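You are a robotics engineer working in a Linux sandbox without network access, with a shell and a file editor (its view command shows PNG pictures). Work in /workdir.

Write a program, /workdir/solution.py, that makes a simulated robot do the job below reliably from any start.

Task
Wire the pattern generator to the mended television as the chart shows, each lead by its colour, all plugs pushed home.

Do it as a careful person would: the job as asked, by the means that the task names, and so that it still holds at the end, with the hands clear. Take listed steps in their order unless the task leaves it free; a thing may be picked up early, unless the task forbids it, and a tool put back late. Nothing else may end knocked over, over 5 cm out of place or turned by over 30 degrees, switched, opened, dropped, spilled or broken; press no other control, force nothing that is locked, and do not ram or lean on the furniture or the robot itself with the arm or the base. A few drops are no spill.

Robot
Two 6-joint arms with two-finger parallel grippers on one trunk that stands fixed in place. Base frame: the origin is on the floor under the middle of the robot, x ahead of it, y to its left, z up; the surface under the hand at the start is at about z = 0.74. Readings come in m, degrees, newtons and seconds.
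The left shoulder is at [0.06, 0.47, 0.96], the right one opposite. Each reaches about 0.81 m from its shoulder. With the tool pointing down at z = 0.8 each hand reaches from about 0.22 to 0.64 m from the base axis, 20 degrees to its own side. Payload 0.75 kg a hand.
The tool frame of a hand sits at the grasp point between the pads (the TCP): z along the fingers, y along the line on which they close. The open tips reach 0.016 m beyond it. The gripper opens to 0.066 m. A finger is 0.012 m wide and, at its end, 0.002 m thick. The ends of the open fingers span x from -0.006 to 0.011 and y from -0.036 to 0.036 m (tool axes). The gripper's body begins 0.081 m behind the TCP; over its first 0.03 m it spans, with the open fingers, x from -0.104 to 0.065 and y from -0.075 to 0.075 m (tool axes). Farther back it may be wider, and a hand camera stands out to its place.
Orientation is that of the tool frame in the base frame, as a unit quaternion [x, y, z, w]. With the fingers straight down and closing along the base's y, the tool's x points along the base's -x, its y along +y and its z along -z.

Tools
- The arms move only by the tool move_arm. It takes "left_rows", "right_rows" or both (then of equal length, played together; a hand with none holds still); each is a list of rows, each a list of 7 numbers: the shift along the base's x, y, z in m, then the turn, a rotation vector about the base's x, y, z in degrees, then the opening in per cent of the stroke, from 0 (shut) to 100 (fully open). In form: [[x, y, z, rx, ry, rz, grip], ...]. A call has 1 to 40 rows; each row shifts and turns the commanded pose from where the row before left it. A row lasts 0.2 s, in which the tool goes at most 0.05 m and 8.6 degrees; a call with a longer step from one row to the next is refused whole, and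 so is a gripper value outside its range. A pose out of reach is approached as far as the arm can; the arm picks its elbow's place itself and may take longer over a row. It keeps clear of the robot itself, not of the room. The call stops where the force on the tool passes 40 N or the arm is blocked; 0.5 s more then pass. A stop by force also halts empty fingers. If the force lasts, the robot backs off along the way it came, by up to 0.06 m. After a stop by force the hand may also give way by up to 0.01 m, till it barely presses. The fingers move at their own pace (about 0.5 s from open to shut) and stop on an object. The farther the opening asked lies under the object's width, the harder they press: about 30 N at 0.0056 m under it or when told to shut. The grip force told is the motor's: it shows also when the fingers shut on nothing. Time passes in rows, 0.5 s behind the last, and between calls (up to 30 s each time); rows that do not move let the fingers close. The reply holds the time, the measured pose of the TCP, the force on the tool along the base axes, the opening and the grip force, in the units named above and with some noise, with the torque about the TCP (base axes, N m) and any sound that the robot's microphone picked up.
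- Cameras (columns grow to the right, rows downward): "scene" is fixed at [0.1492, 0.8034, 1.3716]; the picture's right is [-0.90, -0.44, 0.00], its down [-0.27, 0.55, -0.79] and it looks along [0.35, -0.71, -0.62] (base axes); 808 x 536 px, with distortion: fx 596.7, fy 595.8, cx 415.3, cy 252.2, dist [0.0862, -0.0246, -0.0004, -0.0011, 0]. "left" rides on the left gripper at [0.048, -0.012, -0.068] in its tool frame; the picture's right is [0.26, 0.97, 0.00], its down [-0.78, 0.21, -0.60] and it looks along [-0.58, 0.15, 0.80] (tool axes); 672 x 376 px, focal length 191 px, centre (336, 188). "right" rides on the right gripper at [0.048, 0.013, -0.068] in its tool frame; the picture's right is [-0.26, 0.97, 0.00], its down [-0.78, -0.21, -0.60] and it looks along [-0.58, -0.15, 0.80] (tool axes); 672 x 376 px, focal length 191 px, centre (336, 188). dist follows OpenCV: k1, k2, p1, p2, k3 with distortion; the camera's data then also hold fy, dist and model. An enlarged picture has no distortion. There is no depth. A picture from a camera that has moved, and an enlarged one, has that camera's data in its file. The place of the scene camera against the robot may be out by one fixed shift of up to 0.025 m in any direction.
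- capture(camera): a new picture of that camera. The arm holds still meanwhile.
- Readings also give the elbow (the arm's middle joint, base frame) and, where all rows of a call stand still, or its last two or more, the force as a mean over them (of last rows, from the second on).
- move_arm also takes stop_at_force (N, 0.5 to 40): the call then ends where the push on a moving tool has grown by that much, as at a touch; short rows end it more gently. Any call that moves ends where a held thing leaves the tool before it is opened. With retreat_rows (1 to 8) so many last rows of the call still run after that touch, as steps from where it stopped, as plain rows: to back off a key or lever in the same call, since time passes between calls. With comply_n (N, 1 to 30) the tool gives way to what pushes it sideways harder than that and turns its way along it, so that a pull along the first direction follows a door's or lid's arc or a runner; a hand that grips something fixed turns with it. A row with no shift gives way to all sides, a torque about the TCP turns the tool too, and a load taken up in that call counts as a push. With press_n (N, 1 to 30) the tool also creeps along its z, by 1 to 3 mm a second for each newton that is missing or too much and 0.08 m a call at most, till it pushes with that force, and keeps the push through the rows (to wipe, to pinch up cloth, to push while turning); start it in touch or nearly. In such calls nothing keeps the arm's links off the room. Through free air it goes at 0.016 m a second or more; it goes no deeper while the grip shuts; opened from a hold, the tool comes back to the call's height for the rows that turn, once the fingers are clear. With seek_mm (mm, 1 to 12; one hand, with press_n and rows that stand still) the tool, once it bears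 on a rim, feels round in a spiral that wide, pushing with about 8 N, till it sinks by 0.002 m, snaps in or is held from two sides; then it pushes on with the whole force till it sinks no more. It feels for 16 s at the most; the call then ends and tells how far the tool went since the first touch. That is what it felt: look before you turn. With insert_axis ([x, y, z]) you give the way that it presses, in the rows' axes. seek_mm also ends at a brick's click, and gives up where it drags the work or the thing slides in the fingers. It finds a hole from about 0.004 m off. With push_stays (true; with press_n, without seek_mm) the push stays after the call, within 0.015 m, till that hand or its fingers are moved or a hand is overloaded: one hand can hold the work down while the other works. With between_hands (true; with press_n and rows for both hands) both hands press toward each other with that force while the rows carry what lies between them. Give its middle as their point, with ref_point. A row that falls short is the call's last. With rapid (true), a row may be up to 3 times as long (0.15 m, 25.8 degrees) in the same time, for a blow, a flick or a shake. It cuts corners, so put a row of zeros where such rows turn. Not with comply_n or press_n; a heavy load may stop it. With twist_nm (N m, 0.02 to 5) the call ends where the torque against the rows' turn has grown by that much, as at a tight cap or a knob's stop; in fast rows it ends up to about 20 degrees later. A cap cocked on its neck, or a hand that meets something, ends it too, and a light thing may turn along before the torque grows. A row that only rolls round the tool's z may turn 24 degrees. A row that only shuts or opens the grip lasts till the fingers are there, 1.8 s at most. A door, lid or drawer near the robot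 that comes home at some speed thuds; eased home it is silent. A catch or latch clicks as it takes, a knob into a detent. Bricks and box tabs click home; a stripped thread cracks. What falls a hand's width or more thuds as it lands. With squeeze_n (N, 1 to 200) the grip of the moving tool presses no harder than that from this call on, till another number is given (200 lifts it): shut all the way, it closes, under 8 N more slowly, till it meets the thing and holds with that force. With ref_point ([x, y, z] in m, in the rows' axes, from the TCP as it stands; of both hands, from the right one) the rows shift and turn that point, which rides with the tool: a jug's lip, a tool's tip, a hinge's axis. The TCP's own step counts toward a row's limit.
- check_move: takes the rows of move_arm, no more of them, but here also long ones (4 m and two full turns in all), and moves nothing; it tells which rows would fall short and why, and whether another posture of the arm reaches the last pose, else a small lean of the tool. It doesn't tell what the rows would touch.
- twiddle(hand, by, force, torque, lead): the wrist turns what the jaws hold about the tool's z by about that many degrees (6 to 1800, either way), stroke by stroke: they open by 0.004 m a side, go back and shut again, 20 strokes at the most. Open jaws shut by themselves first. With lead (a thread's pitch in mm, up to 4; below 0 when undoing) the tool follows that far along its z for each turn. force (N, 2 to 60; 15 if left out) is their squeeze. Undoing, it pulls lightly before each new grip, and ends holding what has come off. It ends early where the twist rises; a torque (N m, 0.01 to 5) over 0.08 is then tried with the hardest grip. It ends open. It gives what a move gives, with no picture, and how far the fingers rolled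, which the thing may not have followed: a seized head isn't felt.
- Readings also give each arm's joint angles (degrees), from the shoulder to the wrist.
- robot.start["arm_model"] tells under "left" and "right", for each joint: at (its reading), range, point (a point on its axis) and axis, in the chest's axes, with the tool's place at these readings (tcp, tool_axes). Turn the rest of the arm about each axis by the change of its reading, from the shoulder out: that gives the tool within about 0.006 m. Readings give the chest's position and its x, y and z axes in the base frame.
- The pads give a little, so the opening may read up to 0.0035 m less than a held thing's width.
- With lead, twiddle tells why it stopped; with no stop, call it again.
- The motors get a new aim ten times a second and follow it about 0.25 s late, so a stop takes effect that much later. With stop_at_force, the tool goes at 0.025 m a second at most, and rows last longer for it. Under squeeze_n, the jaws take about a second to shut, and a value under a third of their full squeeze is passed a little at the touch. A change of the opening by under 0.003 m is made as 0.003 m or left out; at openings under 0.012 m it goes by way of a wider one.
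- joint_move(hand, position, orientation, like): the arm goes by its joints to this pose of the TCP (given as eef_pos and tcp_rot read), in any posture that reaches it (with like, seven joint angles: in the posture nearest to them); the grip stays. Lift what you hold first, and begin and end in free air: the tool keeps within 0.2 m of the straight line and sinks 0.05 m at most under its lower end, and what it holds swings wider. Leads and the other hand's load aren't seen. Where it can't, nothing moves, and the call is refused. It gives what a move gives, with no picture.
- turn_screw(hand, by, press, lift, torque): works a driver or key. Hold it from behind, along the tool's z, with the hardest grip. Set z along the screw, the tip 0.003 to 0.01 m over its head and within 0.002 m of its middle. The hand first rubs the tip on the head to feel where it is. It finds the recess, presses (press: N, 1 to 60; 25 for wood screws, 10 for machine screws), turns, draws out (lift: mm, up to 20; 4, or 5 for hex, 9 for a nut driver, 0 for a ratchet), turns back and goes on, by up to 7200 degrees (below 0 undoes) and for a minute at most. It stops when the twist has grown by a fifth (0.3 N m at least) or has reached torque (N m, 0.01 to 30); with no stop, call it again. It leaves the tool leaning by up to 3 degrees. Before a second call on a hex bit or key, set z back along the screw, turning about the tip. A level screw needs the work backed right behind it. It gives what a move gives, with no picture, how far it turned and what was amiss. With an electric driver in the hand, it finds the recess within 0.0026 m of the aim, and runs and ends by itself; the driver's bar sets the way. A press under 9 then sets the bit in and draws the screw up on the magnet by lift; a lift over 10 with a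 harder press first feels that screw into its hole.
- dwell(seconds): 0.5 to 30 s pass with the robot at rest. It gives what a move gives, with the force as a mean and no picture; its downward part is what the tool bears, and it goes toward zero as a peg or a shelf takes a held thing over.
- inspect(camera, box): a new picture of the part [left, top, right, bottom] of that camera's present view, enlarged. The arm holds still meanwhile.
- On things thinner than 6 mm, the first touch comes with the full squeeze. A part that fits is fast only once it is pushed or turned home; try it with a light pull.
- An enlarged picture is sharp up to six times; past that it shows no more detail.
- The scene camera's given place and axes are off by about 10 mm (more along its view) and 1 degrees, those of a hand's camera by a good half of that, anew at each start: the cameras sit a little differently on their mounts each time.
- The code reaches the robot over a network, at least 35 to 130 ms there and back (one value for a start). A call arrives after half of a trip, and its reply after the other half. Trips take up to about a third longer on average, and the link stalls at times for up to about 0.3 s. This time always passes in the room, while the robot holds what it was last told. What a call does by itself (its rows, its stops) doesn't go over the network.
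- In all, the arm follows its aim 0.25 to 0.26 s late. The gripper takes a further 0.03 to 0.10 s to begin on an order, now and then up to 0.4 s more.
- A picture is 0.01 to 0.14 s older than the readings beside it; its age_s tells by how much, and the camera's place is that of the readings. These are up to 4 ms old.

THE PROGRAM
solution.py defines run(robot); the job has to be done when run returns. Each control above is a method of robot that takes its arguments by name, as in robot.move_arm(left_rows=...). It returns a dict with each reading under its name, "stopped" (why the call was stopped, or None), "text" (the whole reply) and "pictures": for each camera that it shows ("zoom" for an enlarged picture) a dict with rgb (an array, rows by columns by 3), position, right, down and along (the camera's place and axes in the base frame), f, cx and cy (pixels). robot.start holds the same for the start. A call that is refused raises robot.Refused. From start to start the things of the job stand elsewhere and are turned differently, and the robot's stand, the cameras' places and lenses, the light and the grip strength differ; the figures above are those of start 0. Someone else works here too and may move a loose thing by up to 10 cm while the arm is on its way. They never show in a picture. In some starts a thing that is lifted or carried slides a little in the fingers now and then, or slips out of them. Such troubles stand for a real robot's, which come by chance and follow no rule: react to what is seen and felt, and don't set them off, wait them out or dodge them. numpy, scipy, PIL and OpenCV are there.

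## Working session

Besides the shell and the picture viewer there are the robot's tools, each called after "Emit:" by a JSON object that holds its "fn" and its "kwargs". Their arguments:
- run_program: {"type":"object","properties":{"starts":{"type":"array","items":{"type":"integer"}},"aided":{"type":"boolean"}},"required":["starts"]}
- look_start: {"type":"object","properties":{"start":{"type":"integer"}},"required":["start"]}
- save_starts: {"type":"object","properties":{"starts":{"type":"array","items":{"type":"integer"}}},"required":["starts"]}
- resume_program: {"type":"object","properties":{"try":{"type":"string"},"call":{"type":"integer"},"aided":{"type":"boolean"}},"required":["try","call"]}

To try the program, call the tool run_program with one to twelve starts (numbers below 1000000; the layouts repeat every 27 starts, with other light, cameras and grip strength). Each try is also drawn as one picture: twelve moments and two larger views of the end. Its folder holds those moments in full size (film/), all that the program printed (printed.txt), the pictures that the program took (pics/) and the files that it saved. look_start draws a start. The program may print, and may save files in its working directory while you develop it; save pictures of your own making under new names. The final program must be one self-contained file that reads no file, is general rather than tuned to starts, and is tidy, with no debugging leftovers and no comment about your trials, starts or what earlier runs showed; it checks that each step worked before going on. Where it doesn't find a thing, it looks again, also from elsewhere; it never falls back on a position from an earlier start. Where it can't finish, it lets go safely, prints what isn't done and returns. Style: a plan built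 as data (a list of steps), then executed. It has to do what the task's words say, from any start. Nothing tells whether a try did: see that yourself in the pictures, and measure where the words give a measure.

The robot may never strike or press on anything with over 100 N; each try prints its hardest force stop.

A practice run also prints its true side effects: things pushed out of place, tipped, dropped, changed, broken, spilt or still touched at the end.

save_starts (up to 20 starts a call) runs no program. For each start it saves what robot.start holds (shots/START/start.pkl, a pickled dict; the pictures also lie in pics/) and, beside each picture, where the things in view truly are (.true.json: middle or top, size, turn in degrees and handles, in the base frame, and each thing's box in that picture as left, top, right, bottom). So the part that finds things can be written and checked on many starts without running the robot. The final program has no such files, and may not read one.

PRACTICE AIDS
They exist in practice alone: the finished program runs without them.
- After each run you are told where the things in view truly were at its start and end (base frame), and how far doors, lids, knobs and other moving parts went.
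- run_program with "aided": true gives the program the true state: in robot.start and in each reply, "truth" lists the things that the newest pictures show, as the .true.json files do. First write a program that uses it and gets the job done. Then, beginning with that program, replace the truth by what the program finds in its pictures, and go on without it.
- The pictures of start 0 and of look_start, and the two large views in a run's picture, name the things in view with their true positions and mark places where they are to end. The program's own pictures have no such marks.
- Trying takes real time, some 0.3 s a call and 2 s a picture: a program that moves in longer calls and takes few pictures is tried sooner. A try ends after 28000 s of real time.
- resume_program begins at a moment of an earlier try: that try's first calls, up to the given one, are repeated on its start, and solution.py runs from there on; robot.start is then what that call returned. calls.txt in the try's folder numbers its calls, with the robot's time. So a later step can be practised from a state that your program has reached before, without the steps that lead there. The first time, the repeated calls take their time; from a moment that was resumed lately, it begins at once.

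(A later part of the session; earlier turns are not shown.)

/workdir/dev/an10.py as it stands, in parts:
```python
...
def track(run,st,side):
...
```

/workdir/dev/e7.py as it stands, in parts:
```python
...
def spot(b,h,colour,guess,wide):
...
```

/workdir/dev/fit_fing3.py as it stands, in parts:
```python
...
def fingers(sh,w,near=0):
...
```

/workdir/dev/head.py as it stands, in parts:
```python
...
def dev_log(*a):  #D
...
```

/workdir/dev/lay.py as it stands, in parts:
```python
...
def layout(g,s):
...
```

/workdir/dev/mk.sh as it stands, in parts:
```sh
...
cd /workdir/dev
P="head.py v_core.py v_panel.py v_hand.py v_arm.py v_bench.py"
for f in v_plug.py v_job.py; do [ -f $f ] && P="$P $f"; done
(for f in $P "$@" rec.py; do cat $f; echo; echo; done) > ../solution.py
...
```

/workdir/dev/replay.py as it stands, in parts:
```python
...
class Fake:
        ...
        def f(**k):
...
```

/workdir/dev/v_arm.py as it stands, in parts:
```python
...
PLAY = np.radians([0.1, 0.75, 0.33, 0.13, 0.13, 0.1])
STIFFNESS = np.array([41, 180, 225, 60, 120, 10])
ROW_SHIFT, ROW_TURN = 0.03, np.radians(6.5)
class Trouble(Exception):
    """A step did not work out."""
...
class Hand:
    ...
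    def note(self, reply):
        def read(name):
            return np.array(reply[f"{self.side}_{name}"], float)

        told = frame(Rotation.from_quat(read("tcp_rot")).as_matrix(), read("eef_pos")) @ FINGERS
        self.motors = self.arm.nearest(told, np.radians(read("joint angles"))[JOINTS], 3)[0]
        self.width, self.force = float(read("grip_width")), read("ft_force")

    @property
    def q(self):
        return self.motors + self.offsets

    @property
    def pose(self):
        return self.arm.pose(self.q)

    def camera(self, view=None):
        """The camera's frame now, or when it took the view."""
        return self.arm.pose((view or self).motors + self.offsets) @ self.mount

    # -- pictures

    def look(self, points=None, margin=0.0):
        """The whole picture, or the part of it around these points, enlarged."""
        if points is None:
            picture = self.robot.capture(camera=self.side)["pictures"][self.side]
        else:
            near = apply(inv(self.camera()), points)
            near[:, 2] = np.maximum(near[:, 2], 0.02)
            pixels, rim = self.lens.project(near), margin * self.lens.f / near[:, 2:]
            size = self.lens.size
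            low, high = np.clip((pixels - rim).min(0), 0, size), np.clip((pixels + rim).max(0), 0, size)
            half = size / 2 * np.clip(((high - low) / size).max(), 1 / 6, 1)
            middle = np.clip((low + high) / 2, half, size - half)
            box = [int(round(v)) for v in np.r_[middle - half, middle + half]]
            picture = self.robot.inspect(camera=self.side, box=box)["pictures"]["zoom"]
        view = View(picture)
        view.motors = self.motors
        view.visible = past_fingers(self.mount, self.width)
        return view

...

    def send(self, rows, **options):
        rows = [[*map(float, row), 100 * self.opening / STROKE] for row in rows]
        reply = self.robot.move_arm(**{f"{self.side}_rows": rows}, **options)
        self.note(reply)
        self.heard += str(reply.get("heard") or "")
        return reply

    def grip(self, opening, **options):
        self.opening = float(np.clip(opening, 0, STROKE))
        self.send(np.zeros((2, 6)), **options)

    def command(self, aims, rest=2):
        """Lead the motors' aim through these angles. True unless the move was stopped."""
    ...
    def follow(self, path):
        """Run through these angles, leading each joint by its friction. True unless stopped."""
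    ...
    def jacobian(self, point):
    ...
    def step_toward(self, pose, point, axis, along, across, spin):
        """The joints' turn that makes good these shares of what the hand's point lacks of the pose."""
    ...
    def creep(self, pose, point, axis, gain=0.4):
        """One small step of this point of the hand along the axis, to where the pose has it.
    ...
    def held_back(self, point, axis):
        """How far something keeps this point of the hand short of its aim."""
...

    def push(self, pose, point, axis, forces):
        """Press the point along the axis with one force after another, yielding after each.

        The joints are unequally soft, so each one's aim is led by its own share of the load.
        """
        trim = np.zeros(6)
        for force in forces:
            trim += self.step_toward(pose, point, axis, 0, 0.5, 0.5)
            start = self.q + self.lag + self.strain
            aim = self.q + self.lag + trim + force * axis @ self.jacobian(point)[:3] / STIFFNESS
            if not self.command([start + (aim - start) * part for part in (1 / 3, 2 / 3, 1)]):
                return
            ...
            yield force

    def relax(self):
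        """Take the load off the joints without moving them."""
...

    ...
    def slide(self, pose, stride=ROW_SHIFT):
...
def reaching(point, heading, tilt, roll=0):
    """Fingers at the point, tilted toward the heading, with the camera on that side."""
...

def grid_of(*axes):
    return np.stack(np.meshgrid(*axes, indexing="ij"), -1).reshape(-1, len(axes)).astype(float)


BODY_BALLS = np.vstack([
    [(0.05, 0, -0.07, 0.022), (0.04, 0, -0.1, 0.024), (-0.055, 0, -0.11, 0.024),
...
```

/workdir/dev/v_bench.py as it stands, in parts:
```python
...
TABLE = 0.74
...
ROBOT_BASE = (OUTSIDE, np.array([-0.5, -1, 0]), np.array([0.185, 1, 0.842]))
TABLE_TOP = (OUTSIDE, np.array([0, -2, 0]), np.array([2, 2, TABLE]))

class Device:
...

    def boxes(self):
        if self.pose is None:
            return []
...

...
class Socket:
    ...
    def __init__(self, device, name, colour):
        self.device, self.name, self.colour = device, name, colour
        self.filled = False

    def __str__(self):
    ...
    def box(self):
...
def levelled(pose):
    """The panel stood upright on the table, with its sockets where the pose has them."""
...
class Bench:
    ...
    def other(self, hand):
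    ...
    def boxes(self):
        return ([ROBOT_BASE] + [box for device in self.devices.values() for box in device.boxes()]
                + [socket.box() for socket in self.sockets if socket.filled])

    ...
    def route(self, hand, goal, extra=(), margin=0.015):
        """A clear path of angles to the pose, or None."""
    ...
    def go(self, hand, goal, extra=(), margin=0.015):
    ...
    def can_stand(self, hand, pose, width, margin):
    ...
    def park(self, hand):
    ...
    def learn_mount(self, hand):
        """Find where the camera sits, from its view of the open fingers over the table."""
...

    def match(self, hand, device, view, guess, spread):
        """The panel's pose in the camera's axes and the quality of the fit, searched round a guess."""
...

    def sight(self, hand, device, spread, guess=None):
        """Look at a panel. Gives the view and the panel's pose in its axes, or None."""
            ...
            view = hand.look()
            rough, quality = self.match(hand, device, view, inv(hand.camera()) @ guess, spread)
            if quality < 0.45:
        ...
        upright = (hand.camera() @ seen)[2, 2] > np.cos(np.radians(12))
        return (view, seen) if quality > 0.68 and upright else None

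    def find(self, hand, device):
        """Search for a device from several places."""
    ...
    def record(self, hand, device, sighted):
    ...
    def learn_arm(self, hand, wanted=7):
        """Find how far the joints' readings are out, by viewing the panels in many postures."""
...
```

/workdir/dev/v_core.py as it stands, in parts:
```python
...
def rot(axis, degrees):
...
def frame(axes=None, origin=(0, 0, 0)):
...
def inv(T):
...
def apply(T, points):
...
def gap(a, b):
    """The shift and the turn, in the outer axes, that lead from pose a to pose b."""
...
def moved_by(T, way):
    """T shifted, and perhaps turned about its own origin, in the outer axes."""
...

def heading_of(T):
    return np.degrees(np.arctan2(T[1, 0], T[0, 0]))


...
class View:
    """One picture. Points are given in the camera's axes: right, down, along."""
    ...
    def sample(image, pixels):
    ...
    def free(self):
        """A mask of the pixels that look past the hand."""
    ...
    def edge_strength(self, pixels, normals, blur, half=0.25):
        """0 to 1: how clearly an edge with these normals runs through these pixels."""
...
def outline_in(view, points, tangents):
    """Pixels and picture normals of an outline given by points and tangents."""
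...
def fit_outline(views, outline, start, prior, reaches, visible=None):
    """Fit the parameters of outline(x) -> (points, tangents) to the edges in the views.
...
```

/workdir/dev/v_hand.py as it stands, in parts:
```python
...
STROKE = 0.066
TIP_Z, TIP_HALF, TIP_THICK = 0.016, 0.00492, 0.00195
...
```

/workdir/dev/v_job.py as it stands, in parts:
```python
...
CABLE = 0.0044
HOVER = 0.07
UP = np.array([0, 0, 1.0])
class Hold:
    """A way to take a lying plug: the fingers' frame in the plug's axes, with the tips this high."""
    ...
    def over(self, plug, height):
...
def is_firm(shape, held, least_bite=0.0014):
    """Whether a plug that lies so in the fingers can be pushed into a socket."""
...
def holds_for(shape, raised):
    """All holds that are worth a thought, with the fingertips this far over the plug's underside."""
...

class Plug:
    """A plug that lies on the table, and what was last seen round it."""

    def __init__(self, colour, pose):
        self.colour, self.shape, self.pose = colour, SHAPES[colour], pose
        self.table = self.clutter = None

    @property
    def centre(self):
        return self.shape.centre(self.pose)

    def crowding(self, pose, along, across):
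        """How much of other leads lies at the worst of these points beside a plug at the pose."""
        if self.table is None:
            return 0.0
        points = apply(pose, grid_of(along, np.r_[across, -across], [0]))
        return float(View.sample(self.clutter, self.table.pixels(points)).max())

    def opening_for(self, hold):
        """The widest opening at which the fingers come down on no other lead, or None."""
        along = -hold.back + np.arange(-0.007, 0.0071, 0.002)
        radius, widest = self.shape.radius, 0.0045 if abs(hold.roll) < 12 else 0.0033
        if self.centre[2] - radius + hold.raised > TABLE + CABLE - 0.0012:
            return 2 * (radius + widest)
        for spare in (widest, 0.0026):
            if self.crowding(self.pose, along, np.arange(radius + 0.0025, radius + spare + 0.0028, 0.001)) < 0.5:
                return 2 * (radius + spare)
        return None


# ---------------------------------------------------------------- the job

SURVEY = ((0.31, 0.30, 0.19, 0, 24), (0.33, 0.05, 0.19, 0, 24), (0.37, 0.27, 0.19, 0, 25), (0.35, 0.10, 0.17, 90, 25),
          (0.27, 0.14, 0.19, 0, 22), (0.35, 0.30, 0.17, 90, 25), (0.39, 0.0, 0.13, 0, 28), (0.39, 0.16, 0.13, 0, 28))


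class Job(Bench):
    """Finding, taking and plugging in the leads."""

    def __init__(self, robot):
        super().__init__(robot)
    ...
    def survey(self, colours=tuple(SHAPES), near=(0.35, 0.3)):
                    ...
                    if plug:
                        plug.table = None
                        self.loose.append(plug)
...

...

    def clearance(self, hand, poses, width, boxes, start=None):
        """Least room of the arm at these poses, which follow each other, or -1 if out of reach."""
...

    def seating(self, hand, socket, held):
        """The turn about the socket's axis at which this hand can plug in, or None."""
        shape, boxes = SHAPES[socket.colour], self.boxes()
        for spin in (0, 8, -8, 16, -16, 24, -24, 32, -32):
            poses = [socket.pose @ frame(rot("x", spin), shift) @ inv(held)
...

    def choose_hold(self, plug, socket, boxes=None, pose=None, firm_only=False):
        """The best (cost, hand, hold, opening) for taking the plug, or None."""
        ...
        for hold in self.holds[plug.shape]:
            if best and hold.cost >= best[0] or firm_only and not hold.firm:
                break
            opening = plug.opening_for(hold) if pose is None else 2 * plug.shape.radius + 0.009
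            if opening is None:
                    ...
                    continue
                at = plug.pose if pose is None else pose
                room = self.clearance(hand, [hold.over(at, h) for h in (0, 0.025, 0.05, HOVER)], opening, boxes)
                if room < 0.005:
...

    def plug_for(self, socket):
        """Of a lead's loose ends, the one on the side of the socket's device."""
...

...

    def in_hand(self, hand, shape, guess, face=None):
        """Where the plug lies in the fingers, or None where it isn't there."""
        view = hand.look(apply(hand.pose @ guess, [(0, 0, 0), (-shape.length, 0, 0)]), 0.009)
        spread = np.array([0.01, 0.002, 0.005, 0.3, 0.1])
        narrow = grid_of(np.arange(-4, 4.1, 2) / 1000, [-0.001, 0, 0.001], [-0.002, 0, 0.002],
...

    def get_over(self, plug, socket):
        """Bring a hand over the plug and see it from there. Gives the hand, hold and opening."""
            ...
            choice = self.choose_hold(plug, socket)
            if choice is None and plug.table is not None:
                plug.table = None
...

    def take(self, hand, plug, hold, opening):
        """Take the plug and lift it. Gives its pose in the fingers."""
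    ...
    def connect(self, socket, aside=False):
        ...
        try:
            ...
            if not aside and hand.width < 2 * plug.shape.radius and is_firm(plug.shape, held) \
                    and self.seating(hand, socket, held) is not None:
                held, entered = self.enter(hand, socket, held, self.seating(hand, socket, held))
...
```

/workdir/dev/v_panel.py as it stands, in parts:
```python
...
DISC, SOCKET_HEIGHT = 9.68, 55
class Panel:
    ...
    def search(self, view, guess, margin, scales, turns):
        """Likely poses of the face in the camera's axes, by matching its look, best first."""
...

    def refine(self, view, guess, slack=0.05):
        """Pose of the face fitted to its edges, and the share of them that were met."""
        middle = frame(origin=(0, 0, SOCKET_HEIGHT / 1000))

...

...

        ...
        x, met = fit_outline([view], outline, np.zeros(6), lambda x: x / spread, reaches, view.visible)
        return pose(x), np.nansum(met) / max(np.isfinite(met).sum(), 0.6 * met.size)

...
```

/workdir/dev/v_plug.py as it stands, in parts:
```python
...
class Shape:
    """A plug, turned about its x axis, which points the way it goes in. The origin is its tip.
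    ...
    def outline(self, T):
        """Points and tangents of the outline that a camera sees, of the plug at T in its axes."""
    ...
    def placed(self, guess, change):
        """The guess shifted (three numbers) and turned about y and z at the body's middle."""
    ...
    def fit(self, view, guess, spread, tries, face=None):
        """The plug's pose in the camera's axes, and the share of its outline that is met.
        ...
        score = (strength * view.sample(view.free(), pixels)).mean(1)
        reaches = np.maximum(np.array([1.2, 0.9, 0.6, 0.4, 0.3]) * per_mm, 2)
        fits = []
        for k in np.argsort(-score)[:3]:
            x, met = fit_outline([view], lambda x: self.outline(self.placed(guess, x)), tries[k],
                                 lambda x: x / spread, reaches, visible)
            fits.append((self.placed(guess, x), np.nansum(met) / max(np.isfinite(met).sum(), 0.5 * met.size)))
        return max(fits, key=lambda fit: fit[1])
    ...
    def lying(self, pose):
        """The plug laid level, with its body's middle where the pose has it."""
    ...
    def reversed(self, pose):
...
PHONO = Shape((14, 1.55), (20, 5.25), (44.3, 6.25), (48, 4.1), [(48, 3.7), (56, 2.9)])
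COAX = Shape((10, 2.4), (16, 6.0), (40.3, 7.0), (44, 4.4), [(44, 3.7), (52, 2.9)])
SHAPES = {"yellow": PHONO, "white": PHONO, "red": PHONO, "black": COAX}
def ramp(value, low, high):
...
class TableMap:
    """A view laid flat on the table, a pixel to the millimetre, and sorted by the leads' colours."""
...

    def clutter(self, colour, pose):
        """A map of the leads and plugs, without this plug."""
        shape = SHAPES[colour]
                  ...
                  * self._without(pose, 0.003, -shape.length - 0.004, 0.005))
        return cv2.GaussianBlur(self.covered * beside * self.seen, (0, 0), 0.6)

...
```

```bash
cd /workdir/dev; python - <<'E'
s=open('v_panel.py').read()
s=s.replace('''    def refine(self, view, guess, slack=0.05):
        """Pose of the face fitted to its edges, and the share of them that were met."""''','''    def track(self, view, guess):
        """Likely poses of a face that lies within millimetres of the guess and may be partly hidden."""
        shifts = grid_of([-3, 0, 3], np.arange(-6, 6.1, 1), np.arange(-6, 6.1, 1.5)) / 1000
        pixels, normals = outline_in(view, apply(guess, self.outline[0] + shifts[:, None]),
                                     self.outline[1] @ guess[:3, :3].T)
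        blur = round(max(1.0, 0.0005 * view.f / np.linalg.norm(apply(guess, (0, 0, SOCKET_HEIGHT / 1000)))), 1)
        score = (view.edge_strength(pixels, normals, blur) * view.sample(view.free(), pixels)).mean(1)
        return [guess @ frame(origin=shifts[k]) for k in np.argsort(-score)[:2]] + [guess]

    def refine(self, view, guess, slack, least_seen):
        """Pose of the face fitted to its edges, and the share of them that were met."""''')
s=s.replace("max(np.isfinite(met).sum(), 0.6 * met.size)","max(np.isfinite(met).sum(), least_seen * met.size)")
open('v_panel.py','w').write(s)

s=open('v_arm.py').read()
a=s.index('def grid_of(');b=s.index('BODY_BALLS =')
gr=s[a:b]; s=s[:a]+s[b:]
c=open('v_core.py').read()
c=c.replace('def heading_of(T):',gr+'def heading_of(T):'); open('v_core.py','w').write(c)
s=s.replace("STIFFNESS = np.array([41, 180, 225, 60, 120, 10])","STIFFNESS = np.array([70, 280, 450, 55, 115, 10])\nLONGEST_LEAD = 0.062")
a=s.index('    def push(');b=s.index('    def relax(')
s=s[:a]+'''    def push(self, pose, point, axis, forces, feeling=0.0):
        """Press the point along the axis with one force after another, yielding after each.

        The joints are unequally soft, so each one's aim is led by its own share of the load.
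        With feeling (N), the point is also urged sideways to where the pose has it.
        """
        trim = np.zeros(6)
        for force in forces:
            trim += self.step_toward(pose, point, axis, 0, 0.5, 0.5)
            miss = apply(pose, point) - apply(self.pose, point)
            miss -= axis * (miss @ axis)
            urge = feeling * miss / max(np.linalg.norm(miss), 0.0007)
            load = trim + (force * axis + urge) @ self.jacobian(point)[:3] / STIFFNESS
            levers = self.jacobian(np.zeros(3))[:3]
            while np.linalg.norm(levers @ load) > LONGEST_LEAD:
                load *= [0.97, 0.998, 0.998, 0.998, 0.998, 0.998]
            start, aim = self.q + self.lag + self.strain, self.q + self.lag + load
            if not self.command([start + (aim - start) * part for part in (1 / 3, 2 / 3, 1)]):
                return
            self.strain = aim - self.lag - self.q
            dev_log("strain", self.q, self.strain, self.jacobian(np.zeros(3)), self.force)  #D
            yield force

'''+s[b:]
s=s.replace('''            picture = self.robot.capture(camera=self.side)["pictures"][self.side]
''','''            reply = self.robot.capture(camera=self.side)
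''').replace('''            picture = self.robot.inspect(camera=self.side, box=box)["pictures"]["zoom"]
        view = View(picture)
''','''            reply = self.robot.inspect(camera=self.side, box=box)
        self.heard += str(reply.get("heard") or "")
        view = View(reply["pictures"][self.side if points is None else "zoom"])
''')
s=s.replace('''    def send(self, rows, **options):''','''    def send(self, rows):''').replace('''{f"{self.side}_rows": rows}, **options)''','''{f"{self.side}_rows": rows})''').replace("def grip(self, opening, **options):","def grip(self, opening):").replace("self.send(np.zeros((2, 6)), **options)","""if self.send(np.zeros((2, 6)))["stopped"]:
            self.lag, self.strain = np.zeros(6), np.zeros(6)""")
open('v_arm.py','w').write(s)

s=open('v_bench.py').read()
s=s.replace('''        self.filled = False
''','''        self.depth = None
        self.snapped = self.home = False
        self.setbacks = 0
''').replace('''    @property
    def pose(self):
        return self.device.pose @''','''    @property
    def filled(self):
        return self.depth is not None

    @property
    def pose(self):
        return self.device.pose @''')
a=s.index('    def match(');b=s.index('    def sight(')
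s=s[:a]+'''    def match(self, device, view, guess, spread):
        """The panel's pose in the camera's axes and the quality of the fit, searched round a guess."""
        if spread == "close":
            fits = [device.panel.refine(view, pose, 0.01, 0.22) for pose in device.panel.track(view, guess)]
        else:
            found = device.panel.search(view, guess, *SEARCHES[spread])
            fits = [device.panel.refine(view, pose, 0.05, 0.6) for score, pose in found[:2] if score > 0.25]
        dev_log("match", device.name, spread, 0 if spread == "close" else found[0][0], [f[1] for f in fits])  #D
        return max(fits, key=lambda fit: fit[1], default=(guess, 0.0))

'''+s[b:]
s=s.replace("self.match(hand, device,","self.match(device,")
s=s.replace('''TABLE_TOP = (''','''SEARCHES = {
    "far": ((190, 80), np.exp(np.arange(-0.3, 0.31, 0.075)),
            [(a, 0, b) for a in (-4, 0, 4) for b in range(-32, 33, 8)]),
    "near": ((44, 36), np.exp(np.arange(-0.15, 0.16, 0.05)), [(a, 0, b) for a in (-3, 0, 3) for b in (-6, 0, 6)])}
TABLE_TOP = (''')
s=s.replace("if quality > 0.68 and upright","if quality > 0.64 and upright")
open('v_bench.py','w').write(s)

s=open('v_plug.py').read()
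s=s.replace("COAX = Shape((10, 2.4), (16, 6.0), (40.3, 7.0), (44, 4.4), [(44, 3.7), (52, 2.9)])","COAX = Shape((9.5, 2.5), (15.7, 5.95), (40.5, 7.0), (44, 5.25), [(44, 3.85), (52.9, 2.9)])")
s=s.replace('''        for k in np.argsort(-score)[:3]:
            x, met = fit_outline([view], lambda x: self.outline(self.placed(guess, x)), tries[k],
                                 lambda x: x / spread, reaches, visible)
''','''        for rank, k in enumerate(np.argsort(-score)[:6]):
            x, met = fit_outline([view], lambda x: self.outline(self.placed(guess, x)), tries[k],
                                 lambda x: x / spread, reaches[rank % 2 * 2:], visible)
''').replace("np.array([1.2, 0.9, 0.6, 0.4, 0.3])","np.array([1.2, 0.9, 0.6, 0.5, 0.4, 0.3])")
s=s.replace('''    def clutter(self, colour, pose):
        """A map of the leads and plugs, without this plug."""''','''    def clutter(self, colour, pose, shadows=False):
        """A map of the leads and plugs without this plug; with shadows it errs on the safe side."""''')
s=s.replace('''        return cv2.GaussianBlur(self.covered * beside * self.seen, (0, 0), 0.6)''','''        covered = np.maximum(self.covered, self.colours["black"] * shadows)
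        return cv2.GaussianBlur(covered * beside * self.seen, (0, 0), 0.6)''')
open('v_plug.py','w').write(s)
E
cp v_job.py old_job.py
python - <<'E'
s=open('/workdir/dev/v_job.py').read()
head=s[:s.index('class Plug:')]
new='''class Plug:
    """A plug that lies on the table, and the maps of what was last seen round it."""

    def __init__(self, colour, pose):
        self.colour, self.shape, self.pose = colour, SHAPES[colour], pose
        self.maps = []

    @property
    def centre(self):
        return self.shape.centre(self.pose)

    def opening_for(self, hold):
        """The widest opening at which the fingers come down on no other lead, or None."""
        radius, widest = self.shape.radius, 0.0045 if abs(hold.roll) < 12 else 0.0033
        if not self.maps or self.centre[2] - radius + hold.raised > TABLE + CABLE - 0.0012:
            return 2 * (radius + widest)
        table, clutter = self.maps[0]
        for spare in (widest, 0.0026):
            across = radius + np.arange(0.0025, spare + 0.0028, 0.001)
            points = grid_of(np.arange(-0.007, 0.0071, 0.002) - hold.back, np.r_[across, -across], [0])
            if View.sample(clutter, table.pixels(apply(self.pose, points))).max() < 0.5:
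                return 2 * (radius + spare)
        return None


# ---------------------------------------------------------------- finding plugs

SURVEY = ((0.31, 0.30, 0.19, 0, 24), (0.33, 0.05, 0.19, 0, 24), (0.37, 0.27, 0.19, 0, 25),
          (0.35, 0.10, 0.17, 90, 25), (0.27, 0.14, 0.19, 0, 22), (0.35, 0.30, 0.17, 90, 25),
          (0.39, 0.0, 0.13, 0, 28), (0.39, 0.16, 0.13, 0, 28))


class Lookout(Bench):
    """Keeps track of the plugs that lie on the table."""

    def __init__(self, robot):
        super().__init__(robot)
        self.loose = []

    def use(self, hand):
        self.park(self.other(hand))
        return hand

    def lacking(self, colour):
        return (sum(socket.colour == colour and not socket.filled for socket in self.sockets)
                - sum(plug.colour == colour for plug in self.loose))

    def table_map(self, hand, view, middle, half):
        return TableMap(view, hand.camera(view), middle, half, self.boxes())

    def fit_lying(self, hand, view, shape, guess, either_way=False):
        """A lying plug's pose, found round the guess, and the quality of the fit."""
        camera = hand.camera(view)
        tries = grid_of(np.arange(-6, 6.1, 2) / 1000, np.arange(-3, 3.1, 1) / 1000, [-0.003, 0, 0.004], [0],
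                        np.radians([-8, -4, 0, 4, 8]))
        spread = np.array([0.01, 0.01, 0.005, 0.05, 0.2])
        seen, quality = max((shape.fit(view, inv(camera) @ pose, spread, tries)
                             for pose in [guess, shape.reversed(guess)][:1 + either_way]), key=lambda fit: fit[1])
        dev_log("plugfit", "black" if shape is COAX else "red", seen, quality)  #D
        return shape.lying(camera @ seen), quality

    def confirm(self, hand, colour, guess):
        """Look closely at what seems to be a plug. Gives it, or None."""
        shape = SHAPES[colour]
        view = hand.look(shape.centre(guess)[None], 0.042)
        table = self.table_map(hand, view, shape.centre(guess), (0.08, 0.08))
        near = [pose for _, pose in table.plugs(colour)
                if np.linalg.norm(shape.centre(pose) - shape.centre(guess)) < 0.02]
        pose, quality = self.fit_lying(hand, view, shape, (near or [guess])[0], either_way=True)
        if quality < 0.66 or abs(shape.centre(pose)[2] - TABLE - 0.008) > 0.016:
            return None
        plug = Plug(colour, pose)
        plug.maps = [(table, table.clutter(colour, pose))]
        dev_log("clutter", colour, table.image, plug.maps[0][1])  #D
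        return plug

    def survey(self, colours=tuple(SHAPES), near=(0.35, 0.3)):
        """Look over the table from one place after another till all loose plugs are known."""
        posts = [(rank // 2, hand,
                  reaching((x, y if hand.sign > 0 else -0.15 - y, TABLE + z), hand.sign * heading, tilt))
                 for rank, (x, y, z, heading, tilt) in enumerate(SURVEY) for hand in self.hands.values()]
        refuted = []
        for _, hand, post in sorted(posts, key=lambda p: (p[0], np.linalg.norm(p[2][:2, 3] - near))):
            if not any(self.lacking(colour) > 0 for colour in colours):
                return
            self.use(hand).opening = STROKE
            path = self.route(hand, post) if self.can_stand(hand, post, STROKE, 0.012) else None
            if path is None or not hand.follow(path):
                continue
            table = self.table_map(hand, hand.look(), (0.39, post[1, 3]), (0.21, 0.3))
            dev_log("map", table.image, table.seen, table.corner)  #D
            for colour in colours:
                for score, pose in table.plugs(colour):
                    centre = SHAPES[colour].centre(pose)
                    known = [plug.centre for plug in self.loose if plug.colour == colour]
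                    known += [spot for name, spot, best in refuted if name == colour and score < best + 0.05]
                    if (score < 0.68 or self.lacking(colour) <= 0
                            or any(np.linalg.norm(centre - spot) < 0.03 for spot in known)):
                        continue
                    plug = self.confirm(hand, colour, pose)
                    dev_log("survey", colour, score, centre, plug is not None)  #D
                    if plug:
                        self.loose.append(Plug(colour, plug.pose))
                    else:
                        refuted.append((colour, centre, score))

    def look_again(self, hand, plug):
        """Find the plug anew from above, where it is now. True if it is there."""
        twins = [other.centre for other in self.loose if other.colour == plug.colour and other is not plug]
        table = self.table_map(hand, hand.look(), plug.centre, (0.16, 0.16))
        for score, pose in table.plugs(plug.colour)[:3]:
            centre = plug.shape.centre(pose)
            if score > 0.55 and all(np.linalg.norm(centre - twin) > np.linalg.norm(centre - plug.centre)
                                    for twin in twins):
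                found = self.confirm(hand, plug.colour, pose)
                if found:
                    break
        else:
            found = self.confirm(hand, plug.colour, plug.pose)
        if found:
            plug.pose = found.pose
            plug.maps = found.maps + [(table, table.clutter(plug.colour, plug.pose, shadows=True))]
        return bool(found)

    def plug_for(self, socket):
        """Of a lead's loose ends, the one on the side of the socket's device."""
        ends = [plug for plug in self.loose if plug.colour == socket.colour]
        return max(ends, key=lambda plug: plug.centre[1] * self.hands[socket.device.side].sign, default=None)


# ---------------------------------------------------------------- taking and laying down

class Handler(Lookout):
    """Takes plugs off the table and lays them down again."""

    def __init__(self, robot):
        super().__init__(robot)
        self.holds = {shape: sorted(holds_for(shape, 0) + holds_for(shape, CABLE), key=lambda hold: hold.cost)
                      for shape in (PHONO, COAX)}

'''
a=s.index('    def clearance(');b=s.index('    def plug_for(')
new+=s[a:b]
a=s.index('    def in_hand(');b=s.index('    def take(')
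new+=s[a:b].replace("plug.table = None","plug.maps = []").replace("plug.table is not None","plug.maps").replace("""            if choice is None and plug.maps:
                plug.maps = []
                choice = self.choose_hold(plug, socket)
""","""            if choice is None and plug.maps:
                choice = self.choose_hold(Plug(plug.colour, plug.pose), socket)
""")
new+='''    def lower(self, hand, plug, hold, opening):
        """Bring the open fingers down on both sides of the plug. Gives the way they came."""
        hand.opening = opening
        hand.slide(hold.over(plug.pose, HOVER - 0.015))
        hand.slide(hold.over(plug.pose, 0.026), 0.015)
        pose, quality = self.fit_lying(hand, hand.look(plug.centre[None], 0.04), plug.shape, plug.pose)
        if quality < 0.6:
            raise Trouble("its plug has gone from under the hand")
        plug.pose, down = pose, -pose[:3, :3] @ hold.up
        tips, spare = np.array([0, 0, TIP_Z]), opening / 2 - plug.shape.radius

        def off():
            return apply(hand.pose, tips) - apply(hold.over(pose, 0), tips)

        def sink(height, gain=0.4):
            if not hand.creep(hold.over(pose, height), tips, down, gain):
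                raise Trouble("the hand met something on its way down")

        for height, gain in ((0.02, 1), (0.016, 0.6), (0.012, 0.5), (0.011, 0.5), (0.0105, 0.5)):
            sink(height, gain)
            if height < 0.015 and abs(off() @ hand.pose[:3, 1]) < 0.35 * spare:
                break
        lowest = -0.002 if hold.raised == 0 and plug.centre[2] < TABLE + plug.shape.radius + 0.002 else 0.0
        sink(0.006)
        hand.strain = np.zeros(6)
        for _ in range(6):
            height = -off() @ down
            if height < lowest + 0.0006 or hand.held_back(tips, down) > 0.0016:
                break
            sink(max(lowest, height - (0.003 if height > 0.004 else 0.0018)))
        dev_log("down", -off() @ down, gap(hold.over(pose, 0), hand.pose), hand.force)  #D
        if -off() @ down > hold.bite + 0.002:
            raise Trouble("the fingers don't get down beside its plug")
        return down

    def take(self, hand, plug, hold, opening):
        """Take the plug and lift it. Gives its pose in the fingers."""
        try:
            down = self.lower(hand, plug, hold, opening)
            hand.grip(0)
            width = hand.width  #D
            hand.slide(moved_by(hand.pose, -0.012 * down), 0.006)
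            hand.slide(moved_by(hand.pose, -0.035 * down), 0.012)
            held = self.in_hand(hand, plug.shape, inv(hold.frame))
            dev_log("taken", width, hand.width, held)  #D
            if held is None:
                hand.slide(hold.over(plug.pose, 0.004), 0.01)
                raise Trouble("its plug didn't come with the fingers")
            return held
        except Trouble:
            hand.grip(opening)
            hand.slide(hold.over(plug.pose, HOVER), 0.015)
            raise

    def free_spot(self, plug, socket, hand, hold):
        """A place near the plug's own, clear of the other leads, where it can be taken firmly."""
        crowded = self.boxes() + [other.box() for other in self.sockets if other is not socket]
        shape, spots = plug.shape, []
        body = grid_of(np.arange(-shape.length, 0.001, 0.003), np.arange(-0.024, 0.0241, 0.002), [0])
        weight = np.where(np.abs(body[:, 0] + shape.middle) < 0.014, 1, 0.3) * ramp(-abs(body[:, 1]), -0.028, -0.014)
        for along, across in grid_of(np.arange(-0.07, 0.011, 0.01), np.arange(-0.13, 0.131, 0.005)):
            pose = plug.pose @ frame(origin=(along, across, 0))
            pose[2, 3] = TABLE + shape.radius
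            mess, seen = np.max([[View.sample(layer, table.pixels(apply(pose, body))) for layer in (clutter, table.seen)]
                                 for table, clutter in plug.maps], 0)
            mess *= weight
            if shape.centre(pose)[0] > 0.27:
                spots.append((np.hypot(0.7 * along, across) + 0.1 * mess.max() + 0.4 * mess.mean()
                              + 0.06 * (1 - seen.mean()), pose))
        straight = Hold(shape, 30, 0, shape.middle + 0.002)
        for _, pose in sorted(spots, key=lambda spot: spot[0]):
            later = [straight.over(pose, height) for height in (0, 0.04)]
            if (self.clearance(hand, [hold.over(pose, height) for height in (0, 0.025, 0.05)], 0.024, self.boxes()) > 0.006
                    and any(self.clearance(taker, later, 0.024, crowded) > 0.018 for taker in self.hands.values())):
                return pose
        return plug.pose

    def lay_down(self, hand, plug, hold, held, spot):
        shape = plug.shape
        goal = hold.over(spot, 0)
        balls = shape.balls(goal @ held)
        goal = moved_by(goal, UP * max(0, TABLE - (balls[:, 2] - balls[:, 3]).min() - 0.001))
        up = spot[:3, :3] @ hold.up
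        self.go(hand, moved_by(goal, 0.045 * up), shape.balls(held), margin=0.008)
        for height in (0.02, 0.007, 0.002):
            hand.slide(moved_by(goal, height * up), 0.008)
        hand.grip(2 * shape.radius + 0.008)
        plug.pose = shape.lying(hand.pose @ held)
        plug.pose[2, 3] = TABLE + shape.radius
        hand.slide(moved_by(hand.pose, 0.055 * up), 0.012)


# ---------------------------------------------------------------- plugging in

def tip_at(socket, hand, held):
    """The held plug's tip in the socket's axes."""
    return apply(inv(socket.pose) @ hand.pose, held[:3, 3])


def snapped(hand):
    return "snap" in hand.heard or "click" in hand.heard


class Job(Handler):
    """Plugs the leads in and makes sure of them."""

    def see_device(self, hand, device, spread):
        """Set the device's place to what this hand sees now. Gives the panel in the camera's axes."""
        sighted = self.sight(hand, device, spread)
        if sighted:
            device.pose = hand.camera() @ sighted[1]
            if spread != "close":
                device.pose = levelled(device.pose)
        return sighted and sighted[1]

    def face(self, hand, socket, extra=(), aside=0.0):
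        """Bring the hand before the socket and see the panel. Gives it in the camera's axes."""
        device = socket.device
        for _ in range(3):
            before = device.pose = levelled(device.pose)
            inward = aside - 0.3 * device.panel.socket(socket.name)[1, 3]
            posts = [socket.pose @ reaching((-0.095, inward, 0.06), 0, tilt) for tilt in (46, 41, 36, 30, 24)]
            post = next((post for post in posts if self.can_stand(hand, post, hand.width, 0.005)), posts[-1])
            self.go(hand, post, extra, margin=0.01)
            panel = self.see_device(hand, device, "near")
            panel = self.see_device(hand, device, "far") if panel is None else panel
            if panel is None:
                self.find(hand, device)
            elif np.linalg.norm(gap(before, device.pose)[:3]) < 0.025:
                return panel
        raise Trouble(f"the {device.name}'s panel isn't to be made out")

    def measure(self, hand, socket, held, strict=True):
        """Look at the panel and the held plug. Gives the plug's pose in the fingers."""
        panel = self.see_device(hand, socket.device, "close")
        if panel is None and strict:
            raise Trouble("the socket isn't to be made out")
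        held = self.in_hand(hand, SHAPES[socket.colour], held, panel)
        if held is None:
            raise Trouble("its plug has slipped in the fingers")
        dev_log("measure", inv(socket.pose) @ hand.pose @ held, held)  #D
        return held

    def enter(self, hand, socket, held, spin):
        """Lead the held plug's pin into the socket. Gives its pose in the fingers; sets the depth."""
        shape = SHAPES[socket.colour]

        def goal(depth, up=0.0):
            return socket.pose @ frame(rot("x", spin), (depth, 0, up)) @ inv(held)

        def depth():
            return tip_at(socket, hand, held)[0]

        def advance(step, gain=0.4):
            if not hand.creep(goal(depth() + step), held[:3, 3], socket.pose[:3, 0], gain):
                raise Trouble("the hand was stopped before the socket")
            dev_log("advance", step, tip_at(socket, hand, held), hand.force @ socket.pose[:3, :3])  #D

        def lean(forces, until, feeling=0.0):
            for force in hand.push(goal(0), held[:3, 3], socket.pose[:3, 0], forces, feeling):
                dev_log("push", force, tip_at(socket, hand, held), hand.heard, np.round(hand.force @ socket.pose[:3, :3]), np.degrees(gap(goal(0), hand.pose)[3:]).round(1))  #D
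                if snapped(hand) or depth() > until or np.linalg.norm(tip_at(socket, hand, held)[1:]) > 0.003:
                    break

        self.face(hand, socket, shape.balls(held))
        hand.slide(goal(-0.04, 0.02), 0.015)
        for _ in range(4):
            hand.slide(goal(-0.026, 0.002), 0.01)
            held = self.measure(hand, socket, held, strict=False)
            if not is_firm(shape, held):
                break
            advance(max(0.003, -0.018 - depth()), 1)
            for _ in range(3):
                advance(np.clip(-0.007 - depth(), 0.002, 0.004))
            held = self.measure(hand, socket, held)
            hand.strain, hand.heard = np.zeros(6), ""
            for _ in range(8):
                if depth() > 0.002 or hand.held_back(held[:3, 3], socket.pose[:3, 0]) > 0.0025 and depth() > -0.001:
                    break
                advance(0.0028 if depth() < -0.0005 else 0.002)
            if -0.001 < depth() < 0.003:
                lean((3, 4, 5), 0.003, feeling=2.0)
            if depth() > 0.003:
                lean((6, 9, 12), shape.pin + 0.001)
            hand.relax()
            if not snapped(hand):
                held = self.measure(hand, socket, held)
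            if snapped(hand) or depth() > 0.003 and np.linalg.norm(tip_at(socket, hand, held)[1:]) < 0.003:
                socket.depth, socket.snapped = min(depth(), shape.pin), snapped(hand)
                break
            self.draw_back(hand, socket, held)
        return held

    def draw_back(self, hand, socket, held):
        """Take the held plug straight away from the panel."""
        axes = socket.pose[:3, :3]
        depth = tip_at(socket, hand, held)[0]
        if depth > -0.03:
            hand.slide(moved_by(hand.pose, axes @ [min(-0.004, -0.008 - depth), 0, 0]), 0.005)
            hand.slide(moved_by(hand.pose, axes @ [-0.034 - tip_at(socket, hand, held)[0], 0, 0.006]), 0.01)

    def let_go(self, hand, socket):
        hand.grip(0.025)
        hand.slide(moved_by(hand.pose, hand.pose[:3, :3] @ [0, 0, -0.028]), 0.008)

    def check(self, hand, socket):
        """See whether a plug is in the socket, and how far."""
        shape, collar = SHAPES[socket.colour], SHAPES[socket.colour].parts[1, 0]
        tries = grid_of(np.arange(-12, 1.1, 1) / 1000, [-0.001, 0, 0.001], [-0.002, 0, 0.001],
                        np.radians([-5, 0]), [0])
        self.use(hand).opening = 0.025
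        socket.home = False
        for aside in (0, 0.04 * hand.sign, -0.03 * hand.sign):
            panel = self.face(hand, socket, aside=aside)
            mouth = panel @ socket.device.panel.socket(socket.name)
            view = hand.look(apply(hand.camera() @ mouth, [(0, 0, 0), (-shape.length, 0, 0)]), 0.012)
            seen, quality = shape.fit(view, mouth @ frame(origin=(shape.pin, 0, 0)),
                                      np.array([0.01, 0.002, 0.002, 0.1, 0.1]), tries, panel)
            dev_log("plugfit", "black" if shape is COAX else "red", seen, quality)  #D
            eye, point = inv(mouth)[:3, 3], apply(inv(mouth) @ seen, (-collar, 0, 0))
            on_axis = eye + (point - eye) * eye[2] / (eye[2] - point[2])
            dev_log("say", "check", round(quality, 2), (1000 * (on_axis + [collar, 0, 0])).round(1), (1000 * point[2]).round(1), socket.snapped)  #D
            if quality > 0.6 and abs(point[2]) < 0.005 and abs(on_axis[1]) < 0.003:
                socket.depth = on_axis[0] + collar
                socket.snapped &= socket.depth > shape.pin - 0.0015
                socket.home = socket.snapped
                return
        socket.depth, socket.snapped = None, False

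    def press_home(self, hand, socket):
        """Take the plug that sticks in the socket behind its shoulder, and push till it snaps home."""
        shape, axis = SHAPES[socket.colour], socket.pose[:3, 0]
        held = inv(reaching((0.0005 - shape.length, 0, 0), 0, 30) @ frame(origin=(0, 0, 0.0065 - TIP_Z)))
        spin = self.seating(hand, socket, held, own=False)
        if spin is None:
            raise Trouble("the hand has no room to push its plug home")
        point = apply(held, (-shape.length, 0, 0))

        def goal(up=0.0):
            return socket.pose @ frame(rot("x", spin), (socket.depth, 0, 0)) @ frame(origin=(0, 0, up)) @ inv(held)

        hand.opening = 0.024
        hand.slide(moved_by(goal(0.026), -0.004 * axis), 0.015)
        self.see_device(hand, socket.device, "close")
        for up, gain in ((0.016, 1), (0.007, 0.6), (0.002, 0.5), (0, 0.5)):
            hand.creep(goal(up), point, -socket.pose[:3, 2], gain)
        hand.grip(0)
        dev_log("say", "regrip", hand.width, (1000 * apply(inv(goal()) @ hand.pose, point) - 1000 * point).round(1))  #D
        hand.strain, hand.heard = np.zeros(6), ""
        force = 0
        if hand.width > 0.002:
            for force in hand.push(hand.pose, point, axis, (7, 12, 16, 19, 22, 25, 28)):
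                dev_log("push", force, tip_at(socket, hand, held), hand.heard, np.round(hand.force @ socket.pose[:3, :3]), np.degrees(gap(goal(), hand.pose)[3:]).round(1), hand.width)  #D
                if snapped(hand) or tip_at(socket, hand, held)[0] > shape.pin + 0.009:
                    break
            hand.relax()
        socket.snapped = snapped(hand) or force > 24 and socket.depth > shape.pin - 0.001
        self.let_go(hand, socket)

    def fetch(self, socket, aside):
        """Take the socket's plug off the table. It ends in the socket, or in a better place."""
        if self.lacking(socket.colour) > 0:
            self.survey([socket.colour], socket.pose[:2, 3])
        plug = self.plug_for(socket)
        if plug is None:
            raise Trouble("its plug isn't to be found")
        hand, hold, opening = self.get_over(plug, socket)
        dev_log("hold", str(socket), hand.side, hold.__dict__, opening, aside)  #D
        print(socket.colour[0] + socket.device.name[0] + hand.side[0], round(hold.cost, 1), end=" ")  #D
        held = self.take(hand, plug, hold, opening)
        try:
            if not aside and hand.width < 2 * plug.shape.radius and is_firm(plug.shape, held):
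                spin = self.seating(hand, socket, held)
                held = held if spin is None else self.enter(hand, socket, held, spin)
        finally:
            if socket.filled:
                self.loose.remove(plug)
                self.let_go(hand, socket)
            else:
                self.put_back(hand, socket, plug, hold, held)
        return hand

    def put_back(self, hand, socket, plug, hold, held):
        """Lay a plug that can't be plugged in as it is held on the table."""
        try:
            if np.linalg.norm(tip_at(socket, hand, held)[1:]) < 0.015:
                self.draw_back(hand, socket, held)
            if hand.width > 0.002:
                self.lay_down(hand, plug, hold, held, self.free_spot(plug, socket, hand, hold))
                print("laid;", end=" ")  #D
                return
        except Trouble:
            hand.slide(moved_by(hand.pose, UP * (TABLE + 0.025 - hand.pose[2, 3])), 0.008)
        self.loose.remove(plug)
        hand.grip(0.025)
        hand.slide(moved_by(hand.pose, UP * max(0.01, TABLE + 0.1 - hand.pose[2, 3])), 0.012)

    def connect(self, socket, aside=False):
        """One go at a socket."""
        hand = self.hands[socket.device.side]
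        if not socket.filled:
            hand = self.fetch(socket, aside)
            if not socket.filled:
                return
        self.check(hand, socket)
        for _ in range(3):
            if socket.filled and not socket.home:
                print("p", end="")  #D
                self.press_home(hand, socket)
                self.check(hand, socket)
        if not socket.home:
            raise Trouble("its plug doesn't go home" if socket.filled else "its plug has come out again")
        print(" in;", end=" ")  #D

    def next_socket(self):
        """The socket to see to next, and whether its plug only has to be put out of the way.

        Plugs that lie close to the sockets go first, before other plugs and leads hang over them.
        """
        waiting = [socket for socket in self.sockets if not socket.home]
        mouths = np.array([socket.pose[:2, 3] for socket in self.sockets])
        plugs = {socket: self.plug_for(socket) for socket in waiting if not socket.filled and self.plug_for(socket)}

        def nearness(socket):
            if socket not in plugs:
                return 0.0 if socket.filled else 1.0
            own = np.linalg.norm(socket.pose[:2, 3] - plugs[socket].centre[:2])
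            return np.linalg.norm(mouths - plugs[socket].centre[:2], axis=1).min() + 0.1 * own

        def effort(socket, more=()):
            plug = Plug(socket.colour, plugs[socket].pose)
            return (self.choose_hold(plug, socket, self.boxes() + list(more)) or [np.inf])[0]

        def hinders(socket, other):
            close = np.linalg.norm(plugs[other].centre[:2] - socket.pose[:2, 3]) < 0.17
            return other is not socket and close and effort(other, [socket.box()]) > effort(other) + 2

        waiting.sort(key=lambda socket: (socket.setbacks, nearness(socket)))
        for socket in waiting:
            if socket.setbacks > waiting[0].setbacks or socket not in plugs and socket is not waiting[0]:
                break
            if socket not in plugs or not any(hinders(socket, other) for other in plugs):
                return socket, False
        return waiting[0], True
'''
new=new.replace('''    def seating(self, hand, socket, held):
        """The turn about the socket's axis at which this hand can plug in, or None."""
        shape, boxes = SHAPES[socket.colour], self.boxes()
''','''    def seating(self, hand, socket, held):
        """The turn about the socket's axis at which this hand can plug in, or None."""
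        shape, boxes = SHAPES[socket.colour], self.boxes(socket)
''').replace("self.seating(hand, socket, held, own=False)","self.seating(hand, socket, held)")
new=new.replace("def choose_hold(self, plug, socket, boxes=None, pose=None, firm_only=False):","def choose_hold(self, plug, socket, boxes=None):").replace("if best and hold.cost >= best[0] or firm_only and not hold.firm:","if best and hold.cost >= best[0]:").replace("plug.opening_for(hold) if pose is None else 2 * plug.shape.radius + 0.009","plug.opening_for(hold)").replace("""                at = plug.pose if pose is None else pose
""","").replace("hold.over(at, h)","hold.over(plug.pose, h)")
new=new.replace('''        view = hand.look(apply(hand.pose @ guess, [(0, 0, 0), (-shape.length, 0, 0)]), 0.009)
''','''        if hand.width < 0.002:
            return None
        view = hand.look(apply(hand.pose @ guess, [(0, 0, 0), (-shape.length, 0, 0)]), 0.009)
''')
open('/workdir/dev/v_job.py','w').write(head+new)
s=open('/workdir/dev/v_bench.py').read()
s=s.replace("    def boxes(self):\n        return ([ROBOT_BASE]","    def boxes(self, but=None):\n        return ([ROBOT_BASE]").replace("for socket in self.sockets if socket.filled])","for socket in self.sockets if socket.filled and socket is not but])")
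open('/workdir/dev/v_bench.py','w').write(s)
E
cat > e9.py <<'E'
def run(robot):
    b=Job(robot)
    for h in b.hands.values(): b.learn_mount(h); b.park(h)
    for d in b.devices.values():
        h=b.hands[d.side]; b.record(h,d,b.find(h,d)); b.park(h)
    for h in b.hands.values(): b.learn_arm(h); b.park(h)
    b.survey(); print('found',len(b.loose))
    for k in range(18):
        if all(s.home for s in b.sockets): break
        s,aside=b.next_socket()
        try: b.connect(s,aside)
        except Trouble as e: print('!',e,end='; '); dev_log('trouble',str(e)); s.setbacks+=1
    for h in b.hands.values(): b.park(h)
    print('\nhome',sum(s.home for s in b.sockets))
E
./mk.sh e9.py; cat > t_plan.py <<'E'
from lay import *
import time,sys
g=load('v_core','v_panel','v_hand','v_arm','v_bench','v_plug','v_job'); globals().update(g)
class R:
    def __init__(s,st): s.start=start(st)
for s in range(27):
    D,P=layout(g,s)
    if len(D)<2: continue
    t=time.time(); b=Job(R(s))
    for k,p in D.items(): b.devices[k].pose=p
    b.loose=[Plug(c,p) for c,sg,p in P]; out=[]
    for k in range(8):
        so,aside=b.next_socket(); p=b.plug_for(so)
        if p is None: break
        c=b.choose_hold(p,so)
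        out.append('%s%s%s:%s'%(so.colour[0],so.device.name[0],'*'*aside,'none' if c is None else '%s%.1f'%(c[1].side[0],c[0])))
        so.depth=.014; so.home=True; b.loose.remove(p)
    print(s,' '.join(out),round(time.time()-t,1))
E
python t_plan.py
```

```text
0 yt:r0.0 rg:l10.0 rt:r1.6 bt:r0.0 wg:l0.3 bg:l0.0 wt:r0.6 yg:l0.9 0.8
1 rg:l11.3 bt:r0.0 yt:r0.0 rt:r0.0 bg:l0.0 yg:l0.0 wg:l0.6 wt:r0.6 0.6
2 yg:r2.7 rg:l3.2 rt:r2.5 bg:r0.6 yt:r10.0 wt:r11.9 bt:r0.0 wg:l11.6 1.5
3 bt:r3.2 rg:l11.0 yt:r0.0 yg:l0.3 rt:r1.5 wg:l0.6 bg:l0.0 wt:r0.6 0.7
4 bg:l11.2 rg:l1.5 wt:r0.0 yg:l0.0 rt:r0.6 yt:r1.2 bt:r0.0 wg:l12.0 1.1
5 yg:l1.2 rt:r1.4 bg:l0.0 rg:l0.0 yt:r0.0 bt:r0.0 wt:r12.0 wg:l11.9 0.6
6 yt:r2.8 rg:l10.4 rt:r1.9 bg:r0.6 yg:l0.0 wt:r0.6 wg:l0.6 bt:r0.0 0.8
7 yg:l11.0 rt:r0.0 rg:l0.0 wg:l0.6 bt:r0.0 yt:r10.0 wt:r1.1 bg:l0.0 0.6
9 rt:r0.6 yt:r0.3 rg:l1.9 yg:l0.0 bt:r0.0 wt:r0.6 bg:l0.0 wg:l0.6 0.4
10 bg:l13.2 rg:l11.6 yt:r0.0 yg:l0.6 wg:l0.6 rt:r0.0 wt:r1.2 bt:r0.0 0.6
11 rg:l0.1 yt:r1.3 yg:l1.0 bt:r1.4 rt:r10.0 wg:l11.8 wt:r0.6 bg:l1.3 0.6
13 wg:l11.4 yt:r0.6 rg:l0.3 rt:r0.0 yg:l0.3 bg:l0.0 bt:r0.0 wt:r0.6 0.3
14 rt:r0.0 rg:l1.3 yt:r0.0 bg:l0.0 wg:l0.3 yg:l0.3 bt:r0.0 wt:r2.3 0.3
15 bg:l13.3 yg:l1.9 rt:r0.0 rg:l0.0 wg:l0.6 wt:r0.3 yt:r10.0 bt:r0.0 0.7
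16 rt:r0.0 yt:r0.6 yg:l0.0 bg:l0.0 bt:r0.0 rg:l0.0 wg:l1.3 wt:r11.7 0.7
17 rg:l0.6 yg:l10.6 bg:l0.0 rt:r0.8 bt:r0.0 wg:l0.6 yt:r0.0 wt:r12.0 2.0
19 bg:r2.1 yt:r0.0 rt:r10.0 rg:l0.0 wg:l0.3 yg:l0.3 wt:r1.6 bt:r0.0 0.7
20 rt:r2.1 yg:l0.0 yt:r0.0 bg:l0.0 wg:l0.3 bt:r0.0 rg:l1.0 wt:r0.6 0.5
22 yg:l0.9 rg:l1.5 rt:r10.0 bt:r0.0 yt:r0.9 wt:r11.7 bg:l0.0 wg:l12.0 0.9
23 rg:l10.5 rt:r10.0 bt:r0.0 yt:r0.0 bg:l0.0 wg:l1.6 wt:r1.3 yg:l0.6 0.8
24 rt:r0.0 bt:r0.0 yt:r0.0 rg:l0.0 bg:l0.0 yg:l0.0 wg:l11.7 wt:r11.7 0.4
25 rt:r10.9 bg:r0.6 wt:r0.3 yg:l0.0 yt:r0.3 wg:l0.3 rg:l0.3 bt:r0.0 0.3
26 bt:r0.0 yg:l0.0 rg:l0.0 rt:r3.7 yt:r0.0 wt:r1.6 wg:l1.8 bg:l0.0 0.8
```

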